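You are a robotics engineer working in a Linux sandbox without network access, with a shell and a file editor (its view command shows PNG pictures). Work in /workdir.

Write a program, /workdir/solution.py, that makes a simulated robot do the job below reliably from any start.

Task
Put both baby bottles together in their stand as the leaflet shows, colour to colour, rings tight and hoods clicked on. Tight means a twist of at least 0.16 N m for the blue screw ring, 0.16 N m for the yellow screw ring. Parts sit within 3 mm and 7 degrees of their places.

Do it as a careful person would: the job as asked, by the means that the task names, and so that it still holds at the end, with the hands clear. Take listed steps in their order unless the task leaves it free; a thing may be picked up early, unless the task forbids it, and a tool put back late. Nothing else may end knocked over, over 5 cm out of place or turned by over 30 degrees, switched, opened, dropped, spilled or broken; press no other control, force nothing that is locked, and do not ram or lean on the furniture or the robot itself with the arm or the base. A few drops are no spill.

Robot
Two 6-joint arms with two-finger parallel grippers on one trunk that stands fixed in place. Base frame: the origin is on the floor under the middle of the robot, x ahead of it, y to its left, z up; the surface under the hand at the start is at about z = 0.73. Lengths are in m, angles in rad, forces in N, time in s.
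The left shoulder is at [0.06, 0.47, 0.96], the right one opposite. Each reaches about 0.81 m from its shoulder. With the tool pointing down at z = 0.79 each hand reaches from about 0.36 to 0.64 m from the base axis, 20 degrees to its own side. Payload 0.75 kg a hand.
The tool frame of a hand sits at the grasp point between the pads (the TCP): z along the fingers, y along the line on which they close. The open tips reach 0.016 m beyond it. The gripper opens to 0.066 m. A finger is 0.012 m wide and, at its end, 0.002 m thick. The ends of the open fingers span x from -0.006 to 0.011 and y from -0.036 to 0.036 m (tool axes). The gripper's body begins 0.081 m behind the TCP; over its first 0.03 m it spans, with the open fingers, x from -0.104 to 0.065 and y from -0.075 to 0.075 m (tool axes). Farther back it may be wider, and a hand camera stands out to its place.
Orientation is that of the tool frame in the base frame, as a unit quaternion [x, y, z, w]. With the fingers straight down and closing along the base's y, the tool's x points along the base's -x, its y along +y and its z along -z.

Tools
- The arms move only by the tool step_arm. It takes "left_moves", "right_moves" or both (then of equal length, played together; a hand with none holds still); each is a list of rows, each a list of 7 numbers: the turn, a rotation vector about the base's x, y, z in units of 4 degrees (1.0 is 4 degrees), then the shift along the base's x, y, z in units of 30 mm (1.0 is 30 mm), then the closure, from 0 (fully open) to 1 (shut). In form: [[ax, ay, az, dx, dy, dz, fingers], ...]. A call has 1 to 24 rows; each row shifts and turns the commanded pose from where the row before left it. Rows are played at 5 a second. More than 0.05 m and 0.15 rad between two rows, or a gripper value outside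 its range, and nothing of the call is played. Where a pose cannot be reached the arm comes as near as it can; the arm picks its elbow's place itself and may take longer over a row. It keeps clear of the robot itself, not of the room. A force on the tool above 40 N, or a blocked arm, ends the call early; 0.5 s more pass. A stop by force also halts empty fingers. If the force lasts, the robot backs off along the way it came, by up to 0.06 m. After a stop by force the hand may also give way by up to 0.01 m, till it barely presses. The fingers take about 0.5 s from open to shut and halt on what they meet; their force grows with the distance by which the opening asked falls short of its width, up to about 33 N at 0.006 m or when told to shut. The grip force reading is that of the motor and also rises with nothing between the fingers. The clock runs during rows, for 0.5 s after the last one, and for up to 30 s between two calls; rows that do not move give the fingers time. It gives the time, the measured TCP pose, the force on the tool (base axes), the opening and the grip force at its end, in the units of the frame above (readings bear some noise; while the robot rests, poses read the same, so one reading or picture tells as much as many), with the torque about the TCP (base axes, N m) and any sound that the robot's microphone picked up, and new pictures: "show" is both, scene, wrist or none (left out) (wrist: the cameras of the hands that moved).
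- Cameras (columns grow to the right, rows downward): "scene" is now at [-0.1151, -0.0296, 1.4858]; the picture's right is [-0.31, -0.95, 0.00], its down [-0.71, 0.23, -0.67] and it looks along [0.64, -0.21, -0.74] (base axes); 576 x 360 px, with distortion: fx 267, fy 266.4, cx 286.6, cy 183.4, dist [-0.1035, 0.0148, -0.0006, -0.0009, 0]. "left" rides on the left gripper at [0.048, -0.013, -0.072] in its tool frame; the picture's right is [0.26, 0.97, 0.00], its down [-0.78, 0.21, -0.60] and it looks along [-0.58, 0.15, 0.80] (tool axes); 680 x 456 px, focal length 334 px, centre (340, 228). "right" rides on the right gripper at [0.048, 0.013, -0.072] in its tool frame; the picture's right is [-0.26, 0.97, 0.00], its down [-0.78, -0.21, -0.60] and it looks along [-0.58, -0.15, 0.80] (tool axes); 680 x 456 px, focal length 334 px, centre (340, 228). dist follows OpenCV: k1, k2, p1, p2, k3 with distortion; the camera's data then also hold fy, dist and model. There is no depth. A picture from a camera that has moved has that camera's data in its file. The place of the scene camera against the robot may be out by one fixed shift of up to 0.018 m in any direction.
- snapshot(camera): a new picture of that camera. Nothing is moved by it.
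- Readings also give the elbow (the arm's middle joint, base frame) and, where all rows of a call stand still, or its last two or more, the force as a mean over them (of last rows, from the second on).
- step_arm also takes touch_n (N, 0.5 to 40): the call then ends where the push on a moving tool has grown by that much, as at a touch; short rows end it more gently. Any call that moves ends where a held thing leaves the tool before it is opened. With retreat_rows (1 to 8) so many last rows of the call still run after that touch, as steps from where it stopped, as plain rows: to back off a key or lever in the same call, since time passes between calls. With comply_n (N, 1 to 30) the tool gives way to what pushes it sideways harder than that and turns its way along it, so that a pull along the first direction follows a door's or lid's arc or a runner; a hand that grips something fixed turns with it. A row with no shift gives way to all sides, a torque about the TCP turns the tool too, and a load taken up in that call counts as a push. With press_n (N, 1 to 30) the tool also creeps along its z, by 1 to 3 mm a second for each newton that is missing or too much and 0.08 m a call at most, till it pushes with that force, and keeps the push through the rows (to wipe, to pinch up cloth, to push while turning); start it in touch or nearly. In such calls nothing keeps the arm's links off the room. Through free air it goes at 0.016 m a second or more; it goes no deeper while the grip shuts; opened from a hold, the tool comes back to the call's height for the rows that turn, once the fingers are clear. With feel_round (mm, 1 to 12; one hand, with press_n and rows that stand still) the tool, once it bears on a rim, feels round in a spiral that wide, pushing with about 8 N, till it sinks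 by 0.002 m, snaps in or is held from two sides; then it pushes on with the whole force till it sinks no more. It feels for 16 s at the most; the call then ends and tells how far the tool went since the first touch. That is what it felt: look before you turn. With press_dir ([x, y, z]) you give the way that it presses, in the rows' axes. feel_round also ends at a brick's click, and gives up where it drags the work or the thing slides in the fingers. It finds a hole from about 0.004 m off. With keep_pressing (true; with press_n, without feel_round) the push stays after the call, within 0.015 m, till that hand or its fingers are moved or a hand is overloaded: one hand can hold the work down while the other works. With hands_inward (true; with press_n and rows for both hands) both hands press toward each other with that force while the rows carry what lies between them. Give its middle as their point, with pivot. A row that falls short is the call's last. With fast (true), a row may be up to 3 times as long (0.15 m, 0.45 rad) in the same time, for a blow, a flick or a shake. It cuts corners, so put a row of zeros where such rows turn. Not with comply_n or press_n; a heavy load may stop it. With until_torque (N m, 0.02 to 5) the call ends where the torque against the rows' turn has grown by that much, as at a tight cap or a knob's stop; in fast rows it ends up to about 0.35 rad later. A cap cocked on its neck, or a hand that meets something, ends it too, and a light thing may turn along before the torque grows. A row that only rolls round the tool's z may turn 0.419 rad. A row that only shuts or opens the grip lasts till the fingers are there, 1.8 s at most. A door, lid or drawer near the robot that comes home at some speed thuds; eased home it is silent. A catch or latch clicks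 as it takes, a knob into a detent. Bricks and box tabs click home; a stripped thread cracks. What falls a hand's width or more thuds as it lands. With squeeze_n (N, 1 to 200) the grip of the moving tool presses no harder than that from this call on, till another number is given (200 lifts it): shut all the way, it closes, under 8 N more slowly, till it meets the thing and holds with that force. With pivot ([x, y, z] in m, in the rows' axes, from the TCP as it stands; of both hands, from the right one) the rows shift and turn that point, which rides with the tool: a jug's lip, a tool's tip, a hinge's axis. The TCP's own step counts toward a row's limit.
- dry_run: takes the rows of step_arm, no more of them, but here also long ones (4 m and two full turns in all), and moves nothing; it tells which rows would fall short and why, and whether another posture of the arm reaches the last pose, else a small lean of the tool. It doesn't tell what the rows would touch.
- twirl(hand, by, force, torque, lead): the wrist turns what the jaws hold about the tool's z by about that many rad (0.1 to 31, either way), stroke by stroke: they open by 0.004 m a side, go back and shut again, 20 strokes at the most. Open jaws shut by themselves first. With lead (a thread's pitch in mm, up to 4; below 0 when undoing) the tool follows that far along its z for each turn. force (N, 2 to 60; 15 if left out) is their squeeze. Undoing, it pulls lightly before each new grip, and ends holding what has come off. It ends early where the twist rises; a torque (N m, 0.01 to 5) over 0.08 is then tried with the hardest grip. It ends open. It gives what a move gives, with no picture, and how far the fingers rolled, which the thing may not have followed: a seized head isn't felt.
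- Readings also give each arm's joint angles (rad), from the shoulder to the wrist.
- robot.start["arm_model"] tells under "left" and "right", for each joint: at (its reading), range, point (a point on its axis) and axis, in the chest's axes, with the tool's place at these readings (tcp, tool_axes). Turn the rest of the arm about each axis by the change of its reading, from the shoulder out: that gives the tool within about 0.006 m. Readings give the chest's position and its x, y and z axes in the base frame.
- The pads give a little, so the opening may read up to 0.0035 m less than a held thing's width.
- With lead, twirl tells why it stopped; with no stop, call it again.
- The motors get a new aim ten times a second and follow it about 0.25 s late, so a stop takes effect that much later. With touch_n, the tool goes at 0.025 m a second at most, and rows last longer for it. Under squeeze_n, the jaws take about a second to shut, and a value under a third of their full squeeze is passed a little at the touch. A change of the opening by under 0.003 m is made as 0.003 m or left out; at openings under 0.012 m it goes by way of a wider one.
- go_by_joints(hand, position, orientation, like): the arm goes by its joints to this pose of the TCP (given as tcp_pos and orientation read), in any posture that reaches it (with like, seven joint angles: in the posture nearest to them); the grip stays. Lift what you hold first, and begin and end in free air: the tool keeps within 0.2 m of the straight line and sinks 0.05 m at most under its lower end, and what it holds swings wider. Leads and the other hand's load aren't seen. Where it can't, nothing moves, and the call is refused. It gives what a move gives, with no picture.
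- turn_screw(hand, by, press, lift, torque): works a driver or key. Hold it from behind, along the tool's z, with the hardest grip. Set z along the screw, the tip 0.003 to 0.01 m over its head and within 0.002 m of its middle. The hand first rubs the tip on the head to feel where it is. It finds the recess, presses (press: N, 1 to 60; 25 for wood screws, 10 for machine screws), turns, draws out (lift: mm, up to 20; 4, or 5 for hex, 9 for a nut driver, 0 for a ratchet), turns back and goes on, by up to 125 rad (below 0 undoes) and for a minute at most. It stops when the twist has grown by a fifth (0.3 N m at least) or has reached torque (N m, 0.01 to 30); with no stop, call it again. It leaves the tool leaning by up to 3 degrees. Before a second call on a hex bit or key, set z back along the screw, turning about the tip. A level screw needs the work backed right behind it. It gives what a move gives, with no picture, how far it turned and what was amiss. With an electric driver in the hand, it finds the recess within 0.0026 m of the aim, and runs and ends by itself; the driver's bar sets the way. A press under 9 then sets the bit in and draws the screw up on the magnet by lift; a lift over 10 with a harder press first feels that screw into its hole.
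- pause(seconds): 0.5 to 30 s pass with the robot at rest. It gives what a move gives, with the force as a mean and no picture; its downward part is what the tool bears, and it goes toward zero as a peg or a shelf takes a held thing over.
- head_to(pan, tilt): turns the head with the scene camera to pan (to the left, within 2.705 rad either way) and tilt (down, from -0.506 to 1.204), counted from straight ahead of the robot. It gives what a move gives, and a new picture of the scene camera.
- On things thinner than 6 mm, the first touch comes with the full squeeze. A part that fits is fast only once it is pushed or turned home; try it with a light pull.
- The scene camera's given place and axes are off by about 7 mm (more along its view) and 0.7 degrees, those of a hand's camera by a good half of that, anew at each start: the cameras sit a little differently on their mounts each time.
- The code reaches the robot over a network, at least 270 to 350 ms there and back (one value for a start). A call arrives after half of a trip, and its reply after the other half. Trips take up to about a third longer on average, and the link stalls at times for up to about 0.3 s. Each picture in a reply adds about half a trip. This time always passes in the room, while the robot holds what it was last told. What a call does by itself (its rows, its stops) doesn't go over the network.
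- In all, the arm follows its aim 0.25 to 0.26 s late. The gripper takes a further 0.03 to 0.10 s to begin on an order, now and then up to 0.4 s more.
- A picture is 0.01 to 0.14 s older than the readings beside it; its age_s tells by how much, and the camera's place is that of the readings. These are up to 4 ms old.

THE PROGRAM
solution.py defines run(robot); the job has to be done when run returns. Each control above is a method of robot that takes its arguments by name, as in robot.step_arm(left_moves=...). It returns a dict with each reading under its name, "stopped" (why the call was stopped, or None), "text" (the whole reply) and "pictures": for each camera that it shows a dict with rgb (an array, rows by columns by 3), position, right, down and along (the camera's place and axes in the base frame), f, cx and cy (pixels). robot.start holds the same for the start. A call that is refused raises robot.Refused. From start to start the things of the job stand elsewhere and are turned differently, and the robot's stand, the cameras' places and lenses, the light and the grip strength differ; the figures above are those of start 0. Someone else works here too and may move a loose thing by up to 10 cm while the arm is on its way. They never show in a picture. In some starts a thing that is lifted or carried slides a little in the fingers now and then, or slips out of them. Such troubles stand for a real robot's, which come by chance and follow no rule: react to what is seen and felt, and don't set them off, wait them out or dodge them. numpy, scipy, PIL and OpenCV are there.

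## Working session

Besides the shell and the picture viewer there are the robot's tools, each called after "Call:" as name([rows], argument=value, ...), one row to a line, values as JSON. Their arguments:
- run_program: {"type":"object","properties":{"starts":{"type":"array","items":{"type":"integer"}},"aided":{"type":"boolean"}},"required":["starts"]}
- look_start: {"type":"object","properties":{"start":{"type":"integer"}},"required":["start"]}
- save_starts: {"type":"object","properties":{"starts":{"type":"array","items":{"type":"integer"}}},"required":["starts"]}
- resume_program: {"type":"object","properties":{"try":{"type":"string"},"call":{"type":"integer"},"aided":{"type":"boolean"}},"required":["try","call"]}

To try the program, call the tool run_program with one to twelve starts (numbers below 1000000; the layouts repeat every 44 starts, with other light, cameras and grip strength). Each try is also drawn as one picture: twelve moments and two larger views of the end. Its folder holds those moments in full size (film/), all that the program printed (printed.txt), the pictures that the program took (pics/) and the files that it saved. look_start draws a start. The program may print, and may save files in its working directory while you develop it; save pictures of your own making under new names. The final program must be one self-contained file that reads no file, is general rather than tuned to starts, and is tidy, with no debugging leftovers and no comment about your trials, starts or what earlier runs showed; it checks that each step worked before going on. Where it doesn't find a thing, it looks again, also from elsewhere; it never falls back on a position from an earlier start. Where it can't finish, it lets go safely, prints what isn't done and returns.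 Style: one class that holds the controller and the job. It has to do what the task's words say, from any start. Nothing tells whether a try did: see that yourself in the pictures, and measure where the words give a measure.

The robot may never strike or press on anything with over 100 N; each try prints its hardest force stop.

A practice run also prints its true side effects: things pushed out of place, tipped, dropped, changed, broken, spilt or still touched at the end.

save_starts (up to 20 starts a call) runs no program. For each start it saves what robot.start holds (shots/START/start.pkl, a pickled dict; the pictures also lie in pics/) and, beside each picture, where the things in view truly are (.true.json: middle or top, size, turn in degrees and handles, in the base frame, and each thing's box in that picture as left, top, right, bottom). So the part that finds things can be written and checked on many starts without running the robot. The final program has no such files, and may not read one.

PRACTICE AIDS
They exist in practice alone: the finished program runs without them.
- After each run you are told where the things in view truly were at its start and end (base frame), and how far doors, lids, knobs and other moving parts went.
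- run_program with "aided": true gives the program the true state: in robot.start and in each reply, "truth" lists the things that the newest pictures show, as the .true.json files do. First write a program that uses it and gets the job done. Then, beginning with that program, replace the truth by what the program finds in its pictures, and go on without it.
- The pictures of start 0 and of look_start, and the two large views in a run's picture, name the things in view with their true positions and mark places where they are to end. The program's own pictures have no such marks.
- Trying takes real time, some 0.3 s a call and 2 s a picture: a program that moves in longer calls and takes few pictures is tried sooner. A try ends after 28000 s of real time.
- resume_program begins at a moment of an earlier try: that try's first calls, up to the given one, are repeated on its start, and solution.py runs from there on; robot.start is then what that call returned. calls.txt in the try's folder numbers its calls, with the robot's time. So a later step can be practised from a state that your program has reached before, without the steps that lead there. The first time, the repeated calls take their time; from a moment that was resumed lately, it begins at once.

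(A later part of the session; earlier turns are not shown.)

```bash
cd /workdir && cat dev/p2.py
```

```text
class BottleJob:
    """The controller and the job. A step that fails raises RuntimeError; the job then looks again and retries."""

    def __init__(self, robot):
        self.robot, self.reading = robot, robot.start
        self.arms = {hand: SimpleNamespace(calibration=np.zeros(15), aim=forward(hand, self.joints(hand) - SAG),
                                           closure=0.0, load=None, grasp=None) for hand in SHOULDER}
        self.rng = np.random.default_rng(0)
        self.head, self.scene_error = HEAD_POSES[0], np.zeros(6)
        self.board, self.stand = make_thing("board", "green"), make_thing("stand", "white")
        self.loose = [make_thing(kind, "tan" if kind == "teat" else colour) for kind, colour in ORDER]
        self.things = []
        self.stacks = {}
        self.sounds = ""

    # Kinematics

    def joints(self, hand):
        axes = Rotation.from_quat(self.reading[hand + "_orientation"]).as_matrix()
        return inverse(hand, np.array(self.reading[hand + "_tcp_pos"]), axes)

    def tool(self, hand, q=None, calibration=None):
        """The true pose of the tool at these joint readings."""
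        c = self.arms[hand].calibration if calibration is None else calibration
        p, axes = forward(hand, (self.joints(hand) if q is None else q) + c[:6])
        return p + c[12:], axes

    def camera(self, hand, q, calibration=None):
        c = self.arms[hand].calibration if calibration is None else calibration
        offset, mount = camera_mount(hand)
        return compose(self.tool(hand, q, c), (offset + c[6:9], turn(c[9:12]) @ mount))

    def joints_for(self, hand, pose):
        c = self.arms[hand].calibration
        return inverse(hand, pose[0] - c[12:], pose[1]) - c[:6]

    def line(self, hand, pose, step=0.03, start=None):
        """Joint waypoints along a straight line of the tool."""
        p, axes = start or self.tool(hand)
        shift, rotation = pose[0] - p, turn_of(pose[1] @ axes.T)
        count = int(max(1, np.ceil(np.linalg.norm(shift) / step), np.ceil(np.linalg.norm(rotation) / 0.1)))
        return [self.joints_for(hand, (p + shift * t, turn(rotation * t) @ axes)) for t in np.arange(1, count + 1) / count]

    @staticmethod
    def sweep(hand, start, end):
        """Joint waypoints along a straight line of the joints."""
        poses = [forward(hand, start + (end - start) * t) for t in np.linspace(0, 1, 9)]
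        need = max(max(np.linalg.norm(b[0] - a[0]) / 0.028, np.linalg.norm(turn_of(b[1] @ a[1].T)) / 0.11)
                   for a, b in zip(poses, poses[1:]))
        count = int(np.ceil(8 * need)) or 1
        return [start + (end - start) * (i + 1) / count for i in range(count)]

    # Room to move

    def ground(self, points):
        on_board = (abs((points - self.board.p) @ self.board.R)[..., :2] < self.board.shape.half).all(-1)
        return np.where(on_board, BOARD_Z, TABLE_Z)

    def others(self, *ignored):
        return [thing for thing in self.things if not any(thing is other for other in (self.board, *ignored))]

    def room(self, pose, obstacles, extra=()):
        """The least distance of the open gripper, and of extra points on it, from the table, the leaflet and the obstacles."""
        local = np.vstack([GRIPPER, *extra])
        points = local @ pose[1].T + pose[0]
        over = points[:, 2] - self.ground(points)
        over += np.where(local[:, 2] > -0.01, np.minimum(4 * over, 0.012), 0)
        before_leaflet = self.board.p[0] + 0.23 + 0.6 * (points[:, 2] - TABLE_Z) - points[:, 0]
        near = [thing for thing in obstacles if np.linalg.norm(thing.p - pose[0]) < 0.35]
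        return min(over.min(), before_leaflet.min() + 0.01, *(distance_to(thing, points) for thing in near))

    def strain(self, hand, pose):
        """How awkward a pose is for the arm; infinite where it can't take it."""
        reach = np.linalg.norm(pose[0] - self.arms[hand].calibration[12:] - HAND * pose[1][:, 2] - SHOULDER[hand])
        if reach > REACH:
            return np.inf
        q = self.joints_for(hand, pose)
        if (q < JOINT_RANGE[0]).any() or (q > JOINT_RANGE[1]).any():
            return np.inf
        return 8 * max(0, reach - 0.56) + 0.6 * max(0, 0.6 - q[4]) + 0.1 * abs(q[3]) + 0.1 * abs(q[5])

    def effort(self, hand, pose, rise, obstacles, limit=3.0):
        """The cost of coming down to a pose from that far above it; infinite beyond the limit."""
        cost = (np.pi - tilt_of(pose[1])) ** 2
        for height in (0, rise):
            cost += self.strain(hand, raised(pose, height)) / 2 if cost < limit else np.inf
        if cost < limit:
            room = min(self.room(raised(pose, height), obstacles) for height in (0, 0.025))
            cost += 60 * max(0, 0.015 - room) if room > 0.004 else np.inf
        return cost if cost < limit else np.inf

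    # Motion

    def command_for(self, hand, q, press=0.0):
        """The pose to ask for so that the soft joints rest at q and press down with that force."""
        give = jacobian(hand, q)[2] * press / STIFFNESS if press else 0
        return forward(hand, q - SAG - give)

    def follow(self, hand, path, rest=0, press=0.0, **options):
        """Plays joint waypoints, then that many rows at rest."""
        arm, rows = self.arms[hand], []
        for q, force in zip(path, np.broadcast_to(press, len(path))):
            (p, axes), arm.aim = arm.aim, self.command_for(hand, q, force)
            row = np.r_[turn_of(arm.aim[1] @ axes.T), arm.aim[0] - p]
            count = 1 + int(max(np.linalg.norm(row[:3]) / 0.145, np.linalg.norm(row[3:]) / 0.048))
            rows += [[*(row / count / np.repeat([np.radians(4), 0.03], 3)).tolist(), arm.closure]] * count
        rows += [[0.0] * 6 + [arm.closure]] * rest
        for first in range(0, len(rows), 24):
            self.reading = self.robot.step_arm(**{hand + "_moves": rows[first:first + 24]}, **options)
            self.log(hand)  #D
            self.sounds += " ".join(line for line in self.reading["text"].splitlines() if line.startswith("heard"))
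            if self.reading["stopped"] or "out of reach" in self.reading["text"]:
                arm.aim = forward(hand, self.joints(hand))
                raise RuntimeError(f"the {hand} arm stopped short: {self.reading['stopped'] or 'out of reach'}")

    def grip(self, hand, closure, **options):
        self.arms[hand].closure = closure
        self.follow(hand, [], rest=1, **options)
        return self.reading[hand + "_gripper_width"]

    def trim(self, hand, pose, point=np.zeros(3), gain=1.0):
        """Takes the tool's miss of a pose as an error of the command; gives the miss at a point of the tool."""
        arm, (p, axes), (now, now_axes) = self.arms[hand], pose, self.tool(hand)
        miss = p + axes @ point - now - now_axes @ point
        rotation = turn_of(axes @ now_axes.T)
        rotation *= gain * (np.linalg.norm(rotation) > 0.012)
        arm.aim = arm.aim[0] - gain * miss + np.cross(rotation, axes @ point), turn(-rotation) @ arm.aim[1]
        return miss

    def settle(self, hand, pose, point=np.zeros(3), within=0.001, tries=5):
        """Comes down to a pose, always the same way for the joints' friction, till a point of the tool is in place."""
        arm = self.arms[hand]
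        start = pose[0] + 0.024 * UP + 0.01 * unit(np.cross(UP, pose[0] - SHOULDER[hand])), pose[1]
        corner = raised(pose, 0.014)
        for attempt in range(tries):
            path = self.line(hand, start, 0.015)
            self.follow(hand, path + path[-1:] + self.line(hand, corner, 0.004, start) + self.line(hand, pose, 0.0025, corner), 1)
            miss = self.trim(hand, pose, point, 0)
            askew = np.linalg.norm(turn_of(pose[1] @ self.tool(hand)[1].T))
            self.note(f"      settle {attempt} miss {np.round(miss * 1000, 1)} {askew:.3f}")  #D
            if np.linalg.norm(miss[:2]) < within and abs(miss[2]) < 0.003 and askew < 0.02:
                arm.aim = arm.aim[0] - miss[2] * UP, arm.aim[1]
                return
            self.trim(hand, pose, point, 0.7 if attempt else 1.0)
        if np.linalg.norm(miss) > 0.006:
            raise RuntimeError(f"the {hand} hand doesn't come to its place")

    def travel(self, hand, goal):
        """Goes to a pose in free air, no higher than the things on the way ask for."""
        arm, start = self.arms[hand], self.tool(hand)
        extra = [arm.load.shape.hull @ arm.grasp[1] + invert(arm.grasp)[0]] if arm.load else []
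        obstacles = self.others(arm.load)
        wanted = min(0.022, self.room(goal, obstacles, extra) - 0.003)
        for lift in np.arange(0, 0.3, 0.02):
            first = raised(start, lift)
            last = raised(goal, max(0, first[0][2] - goal[0][2]) if lift else 0)
            across = self.sweep(hand, self.joints_for(hand, first), self.joints_for(hand, last))
            if all(self.room(pose, obstacles, extra) > wanted for pose in [first] + [self.tool(hand, q) for q in across]):
                break
        else:
            raise RuntimeError(f"the {hand} hand finds no free way")
        rise = self.line(hand, first, 0.015, start) if lift else []
        descent = self.line(hand, goal, 0.02, last) if last[0][2] > goal[0][2] else []
        self.follow(hand, rise + rise[-1:] + across + across[-1:] * 2 + descent, rest=1)
        if np.linalg.norm(self.tool(hand)[0] - goal[0]) > 0.04:
            raise RuntimeError(f"the {hand} hand was held up on its way")

    def park(self, hand):
        if np.linalg.norm(self.tool(hand)[0] - PARK[hand]) > 0.04:
            self.travel(hand, (PARK[hand], tool_axes(0, 0)))

    def make_way_for(self, hand):
        self.park("left" if hand == "right" else "right")

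    # Seeing

    def scene_view(self):
        self.reading = self.robot.head_to(pan=self.head[0], tilt=self.head[1])
        picture = self.reading["pictures"]["scene"]
        rgb = np.asarray(picture["rgb"])
        view = SimpleNamespace(hand=None, f=2 * picture["f"], centre=np.array(rgb.shape[1::-1]) - 0.5, error=self.scene_error)
        lens = np.array([[picture["f"], 0, picture["cx"] - 0.5], [0, picture.get("fy", picture["f"]), picture["cy"] - 0.5], [0, 0, 1]])
        straight = np.array([[view.f, 0, view.centre[0]], [0, view.f, view.centre[1]], [0, 0, 1]])
        lookup = cv2.initUndistortRectifyMap(lens, np.array(picture.get("dist", np.zeros(5)), float), None, straight,
                                             (2 * rgb.shape[1], 2 * rgb.shape[0]), cv2.CV_32FC1)
        view.given = np.array(picture["position"]), self.camera_axes(picture)
        return self.develop(view, cv2.remap(rgb, *lookup, cv2.INTER_CUBIC))

    def hand_view(self, hand):
        self.follow(hand, [], rest=1, show="wrist")
        picture = self.reading["pictures"][hand]
        view = SimpleNamespace(hand=hand, f=picture["f"], centre=np.array([picture["cx"], picture["cy"]]) - 0.5, error=np.zeros(6))
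        view.q = inverse(hand, np.array(self.reading[hand + "_tcp_pos"]), self.camera_axes(picture) @ camera_mount(hand)[1].T)
        return self.develop(view, np.asarray(picture["rgb"]))

    @staticmethod
    def camera_axes(picture):
        return Rotation.from_matrix(np.column_stack([picture["right"], picture["down"], picture["along"]])).as_matrix()

    def develop(self, view, rgb):
        self.keep(view, rgb)  #D
        view.image = (cv2.GaussianBlur(rgb.astype(np.float32), (0, 0), 0.7) * 100).astype(np.uint16)
        view.maps = colour_maps(rgb)
        self.aim_view(view)
        return view

    def aim_view(self, view):
        p, axes = self.camera(view.hand, view.q) if view.hand else view.given
        view.p, view.R = p + view.error[:3], turn(view.error[3:]) @ axes

    def look_around(self, hand, points):
        """A picture of each point that the hand can get a view of, each from another side."""
        self.make_way_for(hand)
        views = []
        for point in points:
            for _ in range(200):
                heading = bearing(hand, point) + self.rng.uniform(-0.7, 0.7)
                axes = tool_axes(heading, self.rng.uniform(-0.1, 0.55)) @ about_z(self.rng.choice([-1.4, -0.7, 0, 0, 0.7, 1.4]))
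                sight = axes @ [self.rng.uniform(-0.5, -0.25), self.rng.uniform(-0.2, 0.2), 1]
                offset = axes @ camera_mount(hand)[0]
                height = max(0.92, point[2] + 0.1) + self.rng.uniform(0, 0.06)
                pose = point + sight * (height + offset[2] - point[2]) / sight[2] - offset, axes
                if self.strain(hand, pose) < 0.45 and self.room(pose, self.others()) > 0.035:
                    self.travel(hand, pose)
                    views.append(self.hand_view(hand))
                    break
        return views

    def adjust(self, matches, things, calibrate=False):
        """One Gauss-Newton step on the things' poses and, if asked, on the arms' calibration and each view's own error."""
        matches = [match for match in matches if match is not None and len(match.points)]
        views = list({id(match.view): match.view for match in matches}.values()) if calibrate else []
        column, spreads, misses = {}, [], []

        def add(key, spread, miss):
            column[key] = slice(len(spreads), len(spreads) + len(spread))
            spreads.extend(spread)
            misses.extend(miss)

        for thing in things:
            p, axes, spread = thing.prior
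            rotation = turn_of(turn_between(axes[:, 2], thing.R[:, 2]) if thing.shape.round else thing.R @ axes.T)
            add(id(thing), spread, np.r_[(thing.p - p) @ thing.R, rotation @ thing.R])
        for hand in self.arms if calibrate else ():
            add(hand, CALIBRATION_SPREAD, self.arms[hand].calibration)
        for view in views:
            add(id(view), np.repeat((0.0003, 0.001) if view.hand else (0.015, 0.015), 3), view.error)
        normal = np.diag(np.array(spreads) ** -2.0)
        gradient = normal @ misses
        motions = {}
        for view in views:
            motion = np.zeros((6, len(spreads)))
            motion[:, column[id(view)]] = np.eye(6)
            if view.hand:
                p, axes = self.camera(view.hand, view.q)
                for i, d in enumerate(np.eye(15) * 1e-5):
                    moved, turned = self.camera(view.hand, view.q, self.arms[view.hand].calibration + d)
                    motion[:, column[view.hand].start + i] = np.r_[moved - p, turn_of(turned @ axes.T)] / 1e-5
            motions[id(view)] = twist_about(view.p, np.eye(3)) @ motion
        for match in matches:
            motion = -motions[id(match.view)] if calibrate else np.zeros((6, len(spreads)))
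            motion[:, column[id(match.thing)]] = twist_about(match.thing.p, match.thing.R)
            square, slope = twist_equations(match)
            used = np.flatnonzero(motion.any(0))
            normal[np.ix_(used, used)] += motion[:, used].T @ square @ motion[:, used]
            gradient += motion.T @ slope
        step = -np.linalg.solve(normal, gradient)
        for thing in things:
            change = step[column[id(thing)]]
            thing.p, thing.R = thing.p + thing.R @ change[:3], thing.R @ turn(change[3:])
        for hand in self.arms if calibrate else ():
            self.arms[hand].calibration = self.arms[hand].calibration + step[column[hand]]
        for view in views:
            view.error = view.error + step[column[id(view)]]
            self.aim_view(view)

    def fit(self, views, things, distances=(), spans=(10, 6, 4, 3, 2), calibrate=False):
        """Fits the things to the pictures, by colour within the distances, then by edges within the spans.

        Gives the share of each one's outline that the pictures confirm."""
        for distance in distances:
            matches = [match_blob(view, thing, self.things, distance) for view in views for thing in things]
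            for _ in range(6 if calibrate else 3):
                self.adjust(matches, things, calibrate)
            for view in views:
                self.aim_view(view)
        for span in spans:
            matches = [match_edges(view, thing, self.things, span) for view in views for thing in things]
            for _ in range(3):
                self.adjust(matches, things, calibrate)
        own = [[match for match in matches if match is not None and match.thing is thing] for thing in things]
        return [sum(match.confirmed for match in some) / max(30, sum(match.expected for match in some)) for some in own]

    def refine(self, thing, views, shift, tilt):
        """Fits a thing that should be near its pose, searching ever wider till it fits well; gives the best share."""
        set_prior(thing, shift, tilt)
        fits = []
        for distances, spans in (((), (8, 5, 3, 2)), ((), (24, 16, 10, 6, 4, 3, 2)), ((0.012,), (12, 8, 5, 3, 2))):
            thing.p, thing.R = thing.prior[:2]
            fits.append((*self.fit(views, [thing], distances, spans), thing.p, thing.R))
            if fits[-1][0] > 0.85:
                break
        share, thing.p, thing.R = max(fits, key=lambda fit: fit[0])
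        return share

    def knows(self, thing):
        return any(thing is other for other in self.things)

    def forget(self, thing):
        self.things = [other for other in self.things if other is not thing]

    def near_edge(self, p):
        outside = (abs((p - self.board.p) @ self.board.R)[:2] - self.board.shape.half).max()
        return abs(outside) < 0.03

    def guesses(self, view, thing, attitudes):
        """Poses on the table at which the thing would explain a patch of its colour, best first."""
        shape, colour, offset = thing.pieces[-1]
        patches = np.where(covered(view, self.things), 0, view.maps[COLOURS.index(colour)])
        scale = pixels_per_metre(view, on_level(view, view.centre[None], BOARD_Z)[0].clip([0.2, -0.5, 0], [0.6, 0.3, 1]))
        step = max(3, int(0.014 * scale))
        rows, columns = np.nonzero(cv2.blur(patches, (3 * step, 3 * step))[::step, ::step] > 50)
        pixels = np.column_stack([columns, rows]) * step
        found = []
        for axes in attitudes:
            middle = axes @ (offset + UP * shape.height / 2)
            foot = -(shape.hull @ axes[2]).min() if thing.shape.round else 0
            places = on_level(view, pixels, BOARD_Z + foot + middle[2])
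            for pixel, place in zip(pixels, places):
                if (place[:2] > WORK_AREA[0]).all() and (place[:2] < WORK_AREA[1]).all():
                    level = self.ground(place) + foot + middle[2]
                    thing.p, thing.R = on_level(view, pixel[None], level)[0] - middle, axes
                    match = match_blob(view, thing, self.things, 0.009)
                    if match is not None:
                        p = on_level(view, (pixel + match.shift)[None], level)[0] - middle
                        found.append((match.score * min(1, match.count / 30), p, axes))
        best = []
        for _, p, axes in sorted(found, key=lambda guess: -guess[0]):
            if len(best) < 3 and all(np.linalg.norm(p - a) > 0.015 or np.linalg.norm(axes - b) > 0.9 for a, b in best):
                best.append((p, axes))
        return best

    def locate(self, thing, views):
        """Fits a thing that is roughly placed; one that seems to stand flat is set on what it stands on."""
        flat = not thing.shape.round or (not any(view.hand for view in views) and tilt_of(thing.R) < 0.01)
        set_prior(thing, [0.012, 0.012, 0.0005 if flat else 0.005], 0.003 if flat else 0.25)
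        share, = self.fit(views, [thing], (0.012,), (12, 8, 6, 4, 3, 2))
        if not flat and tilt_of(thing.R) < 0.07 and abs(lowest(thing) - self.ground(thing.p)) < 0.004:
            thing.p, thing.R = np.r_[middle_of(thing)[:2], self.ground(thing.p)], np.eye(3)
            set_prior(thing, [0.003, 0.003, 0.0003], 0.001)
            share, = self.fit(views, [thing], spans=(4, 3, 2))
        return share

    def search(self, thing, views, enough, fallen=False):
        """Looks for a thing among what the known things don't explain, and adds it to them if it is found."""
        self.forget(thing)
        attitudes = [about_z(a) for a in SPINS] if thing.kind == "stand" else [np.eye(3)]
        if fallen:
            attitudes += [about_z(a) @ about_y(tilt) for tilt in PARTS[thing.kind].rests for a in SPINS[::2 if tilt < 3 else 24]]
        best, before = (0, thing.p, thing.R), (thing.p, thing.R)
        for view in views:
            for thing.p, thing.R in self.guesses(view, thing, attitudes):
                share = self.locate(thing, views)
                self.note(f"      guess {thing.name} {share:.2f} {np.round(thing.p, 3)} {tilt_of(thing.R):.2f}")  #D
                best = max(best, (share, thing.p, thing.R), key=lambda fit: fit[0])
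                if share > enough + 0.2:
                    break
            if best[0] > enough + 0.1:
                break
        thing.p, thing.R = best[1:] if best[0] > enough else before
        if best[0] > enough:
            self.things.append(thing)
        return best[0] > enough

    def search_missing(self, views):
        for enough, fallen in ((0.65, False), (0.5, True)):
            for part in self.loose:
                if not self.knows(part):
                    self.search(part, views, enough, fallen)

    def find_board(self, scene):
        rows, columns = np.nonzero(cv2.erode(scene.maps[COLOURS.index("green")], np.ones((3, 3), np.uint8)) > 150)
        points = on_level(scene, np.column_stack([columns, rows]), BOARD_Z)[:, :2]
        points = points[(points > WORK_AREA[0]).all(1) & (points < WORK_AREA[1]).all(1)]
        if len(points) < 2000:
            return False
        low, high = np.percentile(points, [0.5, 99.5], axis=0)
        self.board.p, self.board.R = np.r_[(low + high) / 2, TABLE_Z], np.eye(3)
        set_prior(self.board, [0.02, 0.02, 0.0005], 0.002)
        self.fit([scene], [self.board], spans=(20, 12, 6, 3))
        self.things = [self.board]
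        return True

    def overview(self, scene):
        if not (self.find_board(scene) and self.search(self.stand, [scene], 0.35)):
            return False
        for part in self.loose:
            self.search(part, [scene], 0.45)
        return True

    def calibrate(self, views, distances):
        """Fits both arms and all known things to the pictures together, and drops the things that they don't bear out."""
        for thing in self.things:
            level = not thing.shape.round or (tilt_of(thing.R) < 0.05 and not self.near_edge(thing.p))
            set_prior(thing, [0.02, 0.02, 0.0004 if level else 0.006], 0.002 if level else 0.2)
        shares = self.fit(views, self.things, distances, (10, 6, 4, 3, 2) if distances else (4, 3, 2), calibrate=True)
        self.note("calibrate " + " ".join(f"{t.name} {s:.2f}" for t, s in zip(self.things, shares)))  #D
        self.things = [thing for thing, share in zip(self.things, shares) if share > 0.65 or not thing.shape.round]
        return np.median(shares) > 0.5

    def identify(self, scene, views):
        """Calibrates the arms and finds the parts."""
        if not self.calibrate([scene] + views, (0.035, 0.012)):
            return False
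        self.search_missing(views)
        self.calibrate([scene] + views, ())
        self.scene_error = scene.error
        for part in self.loose:
            if self.knows(part):
                self.locate(part, views)
        return True

    def survey(self):
        for hand in self.arms:
            self.travel(hand, (PARK[hand], tool_axes(0, 0)))
        for self.head in HEAD_POSES:
            scene = self.scene_view()
            if not self.overview(scene):
                continue
            views = []
            for hand, side in (("right", -1), ("left", 1)):
                places = np.column_stack([np.resize([0.05, -0.04, 0.1], 9), side * np.linspace(0.24, -0.08, 9), np.full(9, 0.03)])
                views += self.look_around(hand, self.board.p + places)
            self.dump_survey(scene, views)  #D
            if self.identify(scene, views):
                return
            for arm in self.arms.values():
                arm.calibration = np.zeros(15)
            self.park("left")
        raise RuntimeError("the stand and the parts weren't found")
```

```bash
cd /workdir && cat dev/p3.py; cat dev/dbg2.py; cat dev/build.py
```

```text
    def confirms(self, view, thing):
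        """Whether the picture shows the thing in its place, or can't show it."""
        match = match_edges(view, thing, self.things, 4)
        self.note(f"      confirm {thing.name} {match and (match.confirmed, match.expected)}")  #D
        return match is None or match.expected < 15 or match.confirmed > 0.45 * match.expected

    def follow_stand(self, views):
        """Finds the stand anew, together with what stands in it."""
        group, before = [self.stand, *self.stacks.values()], invert((self.stand.p, self.stand.R))
        whole = make_thing("stand", "white", self.stand.p, self.stand.R)
        whole.pieces[1:1] = [(shape, colour, offset + compose(before, (stack.p, stack.R))[0])
                             for stack in group[1:] for shape, colour, offset in stack.pieces]
        for thing in group:
            self.forget(thing)
        if self.locate(whole, views) > 0.55 or self.search(whole, views, 0.45):
            for thing in group:
                thing.p, thing.R = compose(compose((whole.p, whole.R), before), (thing.p, thing.R))
        self.forget(whole)
        self.things += group

    def review(self):
        """Checks from the head that all things are where they were, and looks for those that aren't."""
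        for hand in self.arms:
            self.park(hand)
        scene = self.scene_view()
        for part in self.loose:
            if self.knows(part) and not self.holder(part) and not self.confirms(scene, part):
                self.forget(part)
        if not self.confirms(scene, self.stand):
            self.follow_stand([scene])
        self.search_missing([scene])

    def study(self, p, count=3):
        """Pictures of a place from several sides, by the nearer hand."""
        return self.look_around(min(self.arms, key=lambda hand: np.linalg.norm(SHOULDER[hand] - p)), [p] * count)

    def hunt(self, part, colour):
        """Looks for a missing part where it was, in its seat, then all over the table; tells whether it is in its seat."""
        places = [np.r_[part.p[:2], BOARD_Z], self.seat(part, colour)]
        places += [np.array([x, y, BOARD_Z]) for y in np.linspace(-0.55, 0.35, 5) for x in (0.28, 0.56)]
        for index, place in enumerate(places):
            views = self.study(place, 2)
            if index == 1 and self.on_seat(part, colour, views):
                return True
            self.search_missing(views)
            if self.knows(part):
                return False
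        raise RuntimeError(f"the {part.name} wasn't found")

    # Planning

    def holder(self, part):
        return next((hand for hand, arm in self.arms.items() if arm.load is part), None)

    def base(self, colour):
        return self.stacks.get(colour, self.stand)

    def seat(self, part, colour):
        foot = self.stacks[colour].p if colour in self.stacks else self.stand.p + self.stand.R @ SOCKET_AT[colour]
        return foot + PARTS[part.kind].seat * UP

    def part_for(self, kind, colour):
        parts = [part for part in self.loose if part.kind == kind and part.colour in (colour, "tan")]
        return max(parts, key=lambda part: (bool(self.holder(part)), self.knows(part), part.p @ self.stand.R @ SOCKET_AT[colour]))

    def grips(self, part):
        return [(hand, grasp_of(PARTS[part.kind], lean)) for hand in self.arms for lean in LEANS]

    def efforts(self, grips, frame, obstacles):
        """For each grip of a part that has this pose, the least effort, and the pose spun about its axis for that."""
        costs, frames = np.full(len(grips), 3.0), [None] * len(grips)
        for turned in (spun(frame, spin) for spin in SPINS):
            for i, (hand, grasp) in enumerate(grips):
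                if turned[1][2] @ grasp[1][:, 2] < -0.2:
                    cost = self.effort(hand, compose(turned, grasp), 0.085, obstacles, costs[i])
                    if cost < costs[i]:
                        costs[i], frames[i] = cost, turned
        return np.where(costs < 3, costs, np.inf), frames

    def foresee(self, part):
        """What will stand in the way when it is this part's turn."""
        kinds = list(PARTS)[:list(PARTS).index(part.kind) + 1]
        towers = [make_thing("bottle", colour, self.stand.p + self.stand.R @ at) for colour, at in SOCKET_AT.items()]
        for tower in towers:
            tower.pieces = [(SHAPES[kind], tower.colour, PARTS[kind].seat * UP) for kind in kinds]
        return towers + [thing for thing in self.others(part) if thing.kind not in kinds[:-1]]

    def hemmed_in(self, part):
        """Whether a part can be gripped much better now than at its turn."""
        if part.shifted or not self.knows(part):
            return False
        now, later = (min(self.efforts(self.grips(part), (part.p, part.R), obstacles)[0])
                      for obstacles in (self.others(part), self.foresee(part)))
        return later > max(0.65, now + 0.2)

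    def spots(self, part, lying):
        """Poses on free parts of the board, near both arms, in which to set a part down."""
        grid = [self.board.p + self.board.R @ (x, y, BOARD_Z - TABLE_Z) for x in np.linspace(-0.115, 0.115, 13)
                for y in np.linspace(-0.245, 0.245, 25)]
        room = [min(distance_to(thing, np.array([p + 0.005 * UP])) for thing in self.others(part)) for p in grid]
        remote = [max(np.linalg.norm((p - shoulder)[:2]) for shoulder in SHOULDER.values()) for p in grid]
        order = np.argsort(np.array(remote) - 2 * np.minimum(room, 0.09))
        frames = []
        for i in order:
            if len(frames) < 18 and room[i] > 0.046 and all(np.linalg.norm(grid[i] - p) > 0.035 for p, _ in frames):
                frames.append((np.r_[grid[i][:2], BOARD_Z], np.eye(3)))
        for i in [i for i in order if lying and room[i] > 0.04 + part.shape.height / 2][:8:4]:
            for axes in (about_z(a) @ about_y(PARTS[part.kind].rests[0]) for a in SPINS[::2]):
                foot = grid[i][:2] - axes[:2, 2] * part.shape.height / 2
                frames.append((np.r_[foot, BOARD_Z - (part.shape.hull @ axes[2]).min()], axes))
        return frames

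    def plan(self, part, colour, early):
        """The next move: a hand, its grasp, the part's pose as it is picked up or put down, and whether that is its seat.

        A part goes by way of the board where no single grip serves well, or where it is too early for its seat."""
        grips, holder, seat = self.grips(part), self.holder(part), self.seat(part, colour)
        count, around_seat = len(grips), self.others(part, self.stacks.get(colour))
        if holder:
            first = np.r_[np.full(count, np.inf), 0]
            grips.append((holder, self.arms[holder].grasp))
        else:
            first, starts = self.efforts(grips, (part.p, part.R), around_seat if part.p[2] > 0.8 else self.others(part))
        onward, ends = self.efforts(grips, (seat, np.eye(3)), around_seat)
        rest = onward + (np.inf if early else 0)
        if min(first + rest) > RELAY_EFFORT + 0.6:
            lying = not any(cost < 1.5 and tilt_of(grasp[1]) > 2.1 for cost, (_, grasp) in zip(first, grips))
            obstacles = self.others(part) + (self.foresee(part)[:2] if early else [])
            tables = [self.efforts(grips, spot, obstacles) for spot in self.spots(part, lying)]
            for costs, frames in tables * 2:
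                detour = costs + RELAY_EFFORT + min((costs + onward)[:count])
                ends = [new if better else old for new, old, better in zip(frames, ends, detour < rest)]
                rest, onward = np.minimum(rest, detour), np.minimum(onward, detour)
        i = np.argmin(first + rest)
        if first[i] + rest[i] == np.inf:
            raise RuntimeError(f"no grip brings the {part.name} to its place")
        self.note(f"   plan {part.name}->{colour} {grips[i][0]} lean {np.pi - tilt_of(grips[i][1][1]):.2f} cost {first[i]:.2f}+{rest[i]:.2f} from {np.round(part.p, 3)} to {np.round(ends[i][0], 3)} tilt {tilt_of(ends[i][1]):.2f} early {early}")  #D
        return *grips[i], (ends if holder else starts)[i], ends[i][0] is seat

    def plan_stroke(self, stack):
        """The hand, the grasp and the run of headings that turn a ring farthest with the least lean."""
        strokes = []
        for hand in self.arms:
            spins = bearing(hand, stack.p) + np.arange(18, -19, -1) * 0.1
            for lean in np.arange(0, 0.85, 0.1):
                grasp = grasp_of(COLLAR, lean)
                costs = np.array([self.effort(hand, compose((stack.p + RING_HOME * UP, about_z(spin)), grasp), 0.04,
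                                              self.others(stack), lean ** 2 + 0.55) for spin in spins])
                able = np.flatnonzero(costs < np.inf)
                for run in np.split(able, np.flatnonzero(np.diff(able) > 1) + 1):
                    if len(run) > 6:
                        strokes.append((2 * lean ** 2 + 10 / len(run), hand, grasp, spins[run]))
        if not strokes:
            raise RuntimeError("no hand can turn the ring")
        return min(strokes, key=lambda stroke: stroke[0])[1:]

    # Handling

    def lower(self, hand, pose, height, beyond=0.0):
        """Comes down to a pose from that far above it in short stages, feeling for anything in the way."""
        stages = [raised(pose, h) for h in np.linspace(height, 0.002, 2 + int(height / 0.014))]
        for above, below in zip(stages, stages[1:]):
            self.follow(hand, self.line(hand, below, 0.003, above))
            miss = self.trim(hand, below, gain=0.6)
            self.note(f"      lower {(below[0][2] - pose[0][2]) * 1000:.0f} miss {np.round(miss * 1000, 1)} F {self.reading[hand + '_ft_force']} w {self.reading[hand + '_gripper_width']}")  #D
            if miss[2] < -0.0035:
                raise RuntimeError(f"the {hand} hand met something on its way down")
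        self.follow(hand, self.line(hand, raised(pose, -beyond), 0.003, stages[-1]), rest=1)
        self.note(f"      lowered miss {np.round((pose[0] - self.tool(hand)[0]) * 1000, 1)} F {self.reading[hand + '_ft_force']} w {self.reading[hand + '_gripper_width']}")  #D

    def rise(self, hand, height):
        self.follow(hand, self.line(hand, raised(self.tool(hand), height), 0.008), rest=1)

    def let_go(self, hand):
        """Takes the weight off the hand and opens it."""
        self.follow(hand, self.line(hand, self.tool(hand)))
        self.grip(hand, 0.0)
        self.arms[hand].load = None

    def put_down(self, hand, frame, height):
        part = self.arms[hand].load
        self.lower(hand, compose(frame, self.arms[hand].grasp), height, 0.003)
        self.let_go(hand)
        (part.p, part.R), part.squash = frame, np.ones(3)
        self.rise(hand, highest(part) + 0.04 - self.tool(hand)[0][2])

    def inspect(self, hand, base=None):
        """Measures how the held part sits in the fingers and, if asked, where the thing under it is."""
        arm, view = self.arms[hand], self.hand_view(hand)
        part, tool = arm.load, self.tool(hand, view.q)
        width = self.reading[hand + "_gripper_width"]
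        if width < 0.5 * PARTS[part.kind].width:
            raise RuntimeError(f"the {part.name} slipped out of the fingers")
        part.p, part.R = compose(tool, invert(arm.grasp))
        part.squash[1] = min(1, (width + 0.0004) / PARTS[part.kind].width)
        set_prior(part, [0.003, 0.0005, 0.003], [0.01, 0.08])
        share, = self.fit([view], [part], (0.01,))
        self.note(f"      held {share:.2f} w {width} foot {np.round(invert(arm.grasp)[0] * 1000, 1)} -> {np.round(compose(invert(tool), (part.p, part.R))[0] * 1000, 1)} axis {np.round(arm.grasp[1][2], 3)} -> {np.round(tool[1].T @ part.R[:, 2], 3)}")  #D
        if share < 0.4:
            self.sketch(view, "held-bad")  #D
            raise RuntimeError(f"the {part.name} isn't seen clearly in the fingers")
        arm.grasp = compose(invert((part.p, part.R)), tool)
        if base:
            self.confirm_near(base, [view])
        self.sketch(view, "held", part)  #D

    def confirm_near(self, thing, views):
        """Corrects the pose of a thing that should be about where it was."""
        before, flat = (thing.p, thing.R), tilt_of(thing.R) < 0.03
        set_prior(thing, [0.005, 0.005, 0.0005] if flat else 0.004, 0.002 if flat else 0.05)
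        share, = self.fit(views, [thing], (0.012,))
        self.note(f"      near {thing.name} {share:.2f} moved {np.round((thing.p - before[0]) * 1000, 1)}")  #D
        if share < 0.45:
            self.sketch(views[0], "near-bad")  #D
            thing.p, thing.R = before
            raise RuntimeError(f"the {thing.name} isn't where it was")

    def pick(self, hand, part, grasp):
        arm, hold = self.arms[hand], PARTS[part.kind]
        height = highest(part) + 0.034 - compose((part.p, part.R), grasp)[0][2]
        self.travel(hand, raised(compose((part.p, part.R), grasp), height + 0.015))
        view = self.hand_view(hand)
        self.confirm_near(part, [view])
        self.sketch(view, "hover")  #D
        pose = compose((part.p, part.R), grasp)
        self.settle(hand, raised(pose, height), within=0.002)
        self.lower(hand, pose, height)
        width = self.grip(hand, 1.0, squeeze_n=hold.squeeze)
        self.note(f"      gripped {width} {self.reading[hand + '_finger_force']}")  #D
        if abs(width - hold.width) > 0.008:
            raise RuntimeError(f"the fingers didn't close on the {part.name}")
        arm.load, arm.grasp = part, ((self.tool(hand)[0] - part.p) @ part.R * [1, 0, 1], grasp[1])
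        self.rise(hand, 0.025)

    def set_aside(self, hand, frame):
        arm = self.arms[hand]
        self.travel(hand, raised(compose(frame, arm.grasp), 0.05))
        self.inspect(hand)
        self.settle(hand, raised(compose(frame, arm.grasp), 0.013), within=0.003)
        self.put_down(hand, frame, 0.013)

    def deliver(self, hand, colour, axes):
        """Lines the held part up over its seat, by eye, and lets it down."""
        arm = self.arms[hand]
        part, hold, self.sounds = arm.load, PARTS[arm.load.kind], ""

        def pose(height):
            return compose((self.seat(part, colour) + height * UP, axes), arm.grasp)

        self.travel(hand, pose(hold.clear + 0.024))
        self.inspect(hand, self.base(colour))
        self.settle(hand, pose(hold.clear), invert(arm.grasp)[0], 0.003)
        self.inspect(hand, self.base(colour))
        for _ in range(4):
            self.settle(hand, pose(hold.gap), invert(arm.grasp)[0], hold.within)
            self.inspect(hand)
            miss = part.p - self.seat(part, colour) - hold.gap * UP
            self.note(f"      lined up {np.round(miss * 1000, 1)} tilt {tilt_of(part.R):.3f} {self.true_offset(part, colour)}")  #D
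            if np.linalg.norm(miss[:2]) < 1.5 * hold.within and abs(miss[2]) < 0.003 and tilt_of(part.R) < 0.05:
                self.put_down(hand, (self.seat(part, colour), axes), hold.gap)
                return self.on_seat(part, colour, [self.hand_view(hand)]) or self.on_seat(part, colour, self.study(part.p))
< truncated 32 characters > {part.name} can't be lined up with its seat")

    def on_seat(self, part, colour, views):
        """Whether the pictures show the part in its seat; if so, it joins that bottle."""
        self.forget(part)
        self.things.append(part)
        part.p, part.R = self.seat(part, colour), np.eye(3)
        self.confirm_near(self.base(colour), views)
        part.p = self.seat(part, colour)
        set_prior(part, 0.002, 0.08)
        share, = self.fit(views, [part], (0.01,))
        miss = part.p - self.seat(part, colour)
        self.note(f"   on seat {share:.2f} {np.round(miss * 1000, 1)} tilt {tilt_of(part.R):.3f} {self.true_offset(part, colour)}")  #D
        self.sketch(views[0], "seat")  #D
        if share < 0.55:
            self.forget(part)
        if share < 0.55 or np.linalg.norm(miss[:2]) > 0.0025 or abs(miss[2]) > 0.003 or tilt_of(part.R) > 0.07:
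            return False
        self.loose = [other for other in self.loose if other is not part]
        if part.kind == "bottle":
            part.p, part.R = np.r_[middle_of(part)[:2], BOARD_Z + SOCKET_AT[colour][2]], np.eye(3)
            self.stacks[colour] = part
        else:
            self.stacks[colour].pieces.append((part.shape, part.colour, PARTS[part.kind].seat * UP))
            self.forget(part)
        return True

    # The steps

    def next_part(self, kind, colour):
        """The part to handle now, its bottle's colour, and whether it is only to be moved out of a tight corner."""
        queue = [(self.part_for(*step), step[1], step != (kind, colour)) for step in ORDER[ORDER.index((kind, colour)):]]
        held = [entry for entry in queue if self.holder(entry[0])]
        hemmed = (entry for entry in queue if entry[0].kind != kind and self.hemmed_in(entry[0]))
        return held[0] if held else next(hemmed, queue[0])

    def mount(self, kind, colour):
        """Brings a part to its seat; first moves aside the parts that would be out of reach later."""
        for _ in range(8):
            self.review()
            part, bottle, early = self.next_part(kind, colour)
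            if not self.knows(part) and self.hunt(part, bottle):
                return
            if not self.holder(part):
                part.shifted |= early
                if tilt_of(part.R) > 0.03 or self.near_edge(part.p):
                    self.locate(part, self.study(middle_of(part)))
                hand, grasp, (part.p, part.R), _ = self.plan(part, bottle, early)
                self.make_way_for(hand)
                self.pick(hand, part, grasp)
            hand, _, frame, seated = self.plan(part, bottle, early)
            if not seated:
                self.set_aside(hand, frame)
            elif self.deliver(hand, colour, frame[1]):
                return
        raise RuntimeError(f"the {colour} bottle's {kind} isn't in its place")

    def ring_height(self, hand, stack):
        """Measures where a bottle is and how high its ring sits on it."""
        view = self.hand_view(hand)
        self.confirm_near(stack, [view])
        shape, colour, offset = stack.pieces.pop()
        ring = make_thing("ring", colour, stack.p + stack.R @ offset, stack.R)
        set_prior(ring, [0.0002, 0.0002, 0.002], 0.002)
        share, = self.fit([view], [ring])
        height = ring.p[2] - stack.p[2] if share > 0.5 else offset[2]
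        stack.pieces.append((shape, colour, height * UP))
        self.note(f"   ring {share:.2f} height {offset[2] * 1000:.1f} -> {height * 1000:.1f} {self.true_ring(colour)}")  #D
        self.sketch(view, "ring")  #D
        return height

    def grip_collar(self, hand, pose):
        """Grips a ring by its narrow collar, the fingertips just over the ledge; gives the pose that did it."""
        self.settle(hand, pose)
        for _ in range(4):
            error = self.grip(hand, 1.0, squeeze_n=200) - COLLAR.width
            if abs(error) < 0.003:
                return pose
            self.note(f"      collar width error {error:.4f}")  #D
            self.grip(hand, 0.0)
            pose = raised(pose, 0.0015 * np.sign(error))
            self.settle(hand, pose)
        raise RuntimeError("the fingers don't find the ring's collar")

    def twists(self, hand, path, press):
        """Plays a stroke bit by bit; yields how far it has got and the torque against it."""
        for last in range(4, len(path) + 3, 4):
            self.follow(hand, path[last - 3:last + 1], press=press)
            self.note(f"      turn {last} F {self.reading[hand + '_ft_force']} T {self.reading[hand + '_ft_torque']} w {self.reading[hand + '_gripper_width']} p {np.round(self.tool(hand)[0] * 1000, 1)}")  #D
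            yield min(last, len(path) - 1), self.reading[hand + "_ft_torque"][2]

    def tighten(self, colour):
        """Screws a ring down. The hand presses on it, so that the bottle's foot holds against the twist."""
        stack = self.stacks[colour]
        hand, grasp, spins = self.plan_stroke(stack)
        self.note(f"   stroke {hand} lean {np.pi - tilt_of(grasp[1]):.2f} spins {spins[0]:.2f} {spins[-1]:.2f}")  #D

        def pose(spin, height):
            return compose((stack.p + stack.pieces[-1][2] + height * UP, about_z(spin)), grasp)

        def path(height, lead=0.0):
            return [self.joints_for(hand, pose(spin, height + lead * (spin - spins[0]))) for spin in spins]

        self.make_way_for(hand)
        self.travel(hand, pose(spins[0], 0.06))
        self.ring_height(hand, stack)
        self.settle(hand, pose(spins[0], 0.02), within=0.003)
        idle = [torque for _, torque in self.twists(hand, path(0.02), 0.0)]
        last, turned, tight = len(spins) - 1, 0.0, 0
        while turned < 10 * np.pi:
            self.follow(hand, path(0.026)[last::-1], rest=1)
            height = self.ring_height(hand, stack)
            if tight > 1 and height < RING_HOME + 0.0015:
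                return self.rise(hand, 0.035)
            offset = self.grip_collar(hand, pose(spins[0], 0))[0][2] - pose(spins[0], 0)[0][2]
            stroke, tight = path(offset, PITCH / (2 * np.pi)), 0
            self.follow(hand, stroke[:1] * 4, press=SCREW_PRESS * np.arange(1, 5) / 4)
            for (last, torque), friction in zip(self.twists(hand, stroke, SCREW_PRESS), idle):
                tight = tight + 1 if torque - friction > TWIST else 0
                if tight > 1 and height - PITCH * (spins[0] - spins[last]) / (2 * np.pi) < RING_HOME + 0.0015:
                    break
            self.follow(hand, [stroke[last]] * 3, press=SCREW_PRESS * np.array([2, 1, 0]) / 3)
            self.grip(hand, 0.0)
            self.rise(hand, 0.02)
            turned += spins[0] - spins[last]
        raise RuntimeError(f"the {colour} ring doesn't get tight")

    def click(self, colour):
        """Presses on a hood's top with the shut fingers till it is heard to snap."""
        stack = self.stacks[colour]
        top = SimpleNamespace(low=SHAPES["hood"].height, depth=0.0)
        grips = [(hand, grasp_of(top, lean)) for hand in self.arms for lean in np.arange(0, 0.85, 0.1)]
        costs, frames = self.efforts(grips, (stack.p + stack.pieces[-1][2], np.eye(3)), self.others(stack))
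        if min(costs) == np.inf:
            raise RuntimeError(f"no hand can press the {colour} hood")
        (hand, grasp), (_, axes) = grips[np.argmin(costs)], frames[np.argmin(costs)]
        self.make_way_for(hand)
        self.travel(hand, raised(compose((stack.p + stack.pieces[-1][2], axes), grasp), 0.035))
        self.confirm_near(stack, [self.hand_view(hand)])
        pose = compose((stack.p + stack.pieces[-1][2], axes), grasp)
        self.grip(hand, 1.0, squeeze_n=200)
        self.settle(hand, raised(pose, 0.008))
        self.lower(hand, pose, 0.008)
        q, force = self.joints_for(hand, pose), 0.0
        while "snap" not in self.sounds and force < 36:
            force += 6
            self.follow(hand, [q] * 3, press=force - np.array([4, 2, 0]))
            self.note(f"      press {force} F {self.reading[hand + '_ft_force']} p {np.round((self.tool(hand)[0] - pose[0]) * 1000, 1)}")  #D
        self.follow(hand, [q] * 4, press=force * np.arange(3, -1, -1) / 4)
        self.rise(hand, 0.04)
        self.grip(hand, 0.0)
        if "snap" not in self.sounds:
            raise RuntimeError(f"the {colour} hood didn't click")
        self.confirm_near(stack, [self.hand_view(hand)])

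    # The job

    def back_off(self):
        """After a failed step: opens the hands that carry nothing and takes both up and out of the way."""
        for hand, arm in self.arms.items():
            if arm.load and self.reading[hand + "_gripper_width"] < 0.5 * PARTS[arm.load.kind].width:
                arm.load.squash = np.ones(3)
                self.forget(arm.load)
                arm.load = None
            if arm.closure and not arm.load:
                self.let_go(hand)
        for hand in self.arms:
            self.park(hand)

    def attempt(self, step, *arguments):
        for failures in range(6):
            try:
                if failures:
                    self.back_off()
                return step(*arguments)
            except (RuntimeError, self.robot.Refused) as trouble:
                print(f"Trouble: {trouble}")
                self.note(f"  !! {trouble} t={self.reading['t']} calls={self.calls}")  #D
        raise RuntimeError("it failed again and again")

    def empty_hands(self):
        """Sets down what is still held and takes the hands away."""
        self.back_off()
        for hand, arm in self.arms.items():
            if arm.load:
                tables = [self.efforts([(hand, arm.grasp)], spot, self.others(arm.load)) for spot in self.spots(arm.load, True)]
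                costs, frames = min(tables, key=lambda table: table[0][0], default=([np.inf], [None]))
                if costs[0] == np.inf:
                    raise RuntimeError(f"there is no room for the {arm.load.name}")
                self.put_down(hand, frames[0], 0.05)
            self.park(hand)

    def run(self):
        steps = [("look at the table", self.survey)]
        for kind, colour in ORDER:
            steps.append((f"put the {kind} for the {colour} socket in place", self.mount, kind, colour))
            if kind == "ring":
                steps.append((f"tighten the {colour} ring", self.tighten, colour))
            if kind == "hood":
                steps.append((f"click the {colour} hood on", self.click, colour))
        try:
            while steps:
                self.checkpoint(steps)  #D
                self.attempt(*steps[0][1:])
                steps.pop(0)
        except RuntimeError:
            print("Not done: " + "; ".join(step[0] for step in steps))
        try:
            self.attempt(self.empty_hands)
        except RuntimeError:
            print("Not done: clear the hands")
        if not steps:
            print("Both bottles are together in the stand.")


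def run(robot):
    BottleJob(robot).run()
import pickle, time, os, copy
np.set_printoptions(linewidth=200, suppress=True, legacy="1.25")
TRUE_NAME={'bottle':'baby bottle','ring':'screw ring','hood':'bottle hood','teat':'bottle teat','stand':'bottle stand','board':'draining board'}
def _note(self, text):
    with open("notes.txt", "a") as f: print(text, file=f)
def _log(self, hand):
    self.calls = getattr(self, "calls", 0) + 1
    r = self.reading
    if r["stopped"] or "heard" in r["text"]:
        self.note(f"   ! t={r['t']} call {self.calls} {r['stopped']} {[l for l in r['text'].splitlines() if l.startswith('heard')]}")
def _keep(self, view, rgb):
    if view.hand is None: self.calls = getattr(self, "calls", 0) + 1
    view.png = cv2.imencode(".png", rgb, [cv2.IMWRITE_PNG_COMPRESSION, 1])[1]
    view.truth = self.reading.get("truth"); view.t = self.reading.get("t"); view.call = self.calls
    self.truth = view.truth
def _slim(v): return SimpleNamespace(**{k: x for k, x in vars(v).items() if k not in ("image", "maps")})
def _dump_survey(self, scene, views):
    pickle.dump((_slim(scene), [_slim(v) for v in views]), open("survey.pkl", "wb"))
    if getattr(self, "only_survey", False): raise SystemExit
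def _true(self, kind, colour, p):
    c = [x for x in self.truth or [] if x['name'].endswith(TRUE_NAME[kind]) and (kind in ('teat','stand','board') or x['name'].startswith(colour))]
    return min(c, key=lambda x: np.linalg.norm(np.array(x['centre']) - p)) if c else None
def _true_offset(self, part, colour):
    a = _true(self, part.kind, part.colour, middle_of(part))
    b = _true(self, 'stand' if part.kind == 'bottle' else 'bottle', colour, part.p)
    if not (a and b): return ''
    at = about_z(np.radians(b['yaw'] + 90)) @ SOCKET_AT[colour] if part.kind == 'bottle' else 0
    return f"TRUE d {np.round((np.array(a['centre']) - b['centre'] - at)[:2] * 1000, 1)} z {a['foot_top_z'][0]} tilt {a['tilt']} mine z {part.p[2]:.4f}"
def _true_ring(self, colour):
    a, b, s = _true(self, 'ring', colour, 0), _true(self, 'bottle', colour, 0), _true(self, 'stand', colour, 0)
    return f"TRUE z {a['foot_top_z'][0]} rel {(a['yaw'] - b['yaw']) % 360:.0f} bottle {b['yaw']} {b['centre']} stand yaw {s and s['yaw']}" if a and b else ''
def _sketch(self, view, tag, part=None):
    os.makedirs("dbg", exist_ok=True)
    state = {k: v for k, v in vars(self).items() if k in ("things", "arms", "stand", "stacks", "loose", "board")}
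    pickle.dump((_slim(view), state), open(f"dbg/{view.call:04d}_{tag}.pkl", "wb"))
def _checkpoint(self, steps):
    if hasattr(self, "resume_steps"):
        del steps[:len(steps) - self.__dict__.pop("resume_steps")]
    self.calls = getattr(self, "calls", 0)
    self.note(f"== {steps[0][0]}  call {self.calls} t={self.reading['t']} cpu {time.process_time():.0f}")
    os.makedirs("dbg", exist_ok=True)
    pickle.dump({k: v for k, v in vars(self).items() if k not in ("robot", "reading")} | {"resume_steps": len(steps)}, open(f"dbg/cp_{self.calls}.pkl", "wb"))
    if len(steps) <= getattr(self, "stop_at", 0): raise SystemExit
for _n in ("note", "log", "keep", "dump_survey", "true_offset", "true_ring", "sketch", "checkpoint"):
    setattr(BottleJob, _n, globals()["_" + _n])
def resume(robot, path, stop_at=0):
    J = BottleJob(robot); J.__dict__.update(pickle.load(open(path, "rb"))); J.stop_at = stop_at
    try: J.run()
    except SystemExit: pass
import sys, re, os
d='/workdir/dev/'
parts=[open(d+f).read() for f in ('p1.py','p2.py','p3.py') if os.path.exists(d+f)]
s=''.join(parts)
open(d+'job.py','w').write(s+'\n\n'+open(d+'dbg2.py').read())
clean=''.join(l for l in s.splitlines(True) if not l.rstrip().endswith('#D'))
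open(d+'clean.py','w').write(clean)
if len(sys.argv)>1:
    if sys.argv[1]=='clean': open('/workdir/solution.py','w').write(clean)
    else: open('/workdir/solution.py','w').write(open(d+'job.py').read()+(open(d+sys.argv[1]).read() if sys.argv[1]!='debug' else ''))
```

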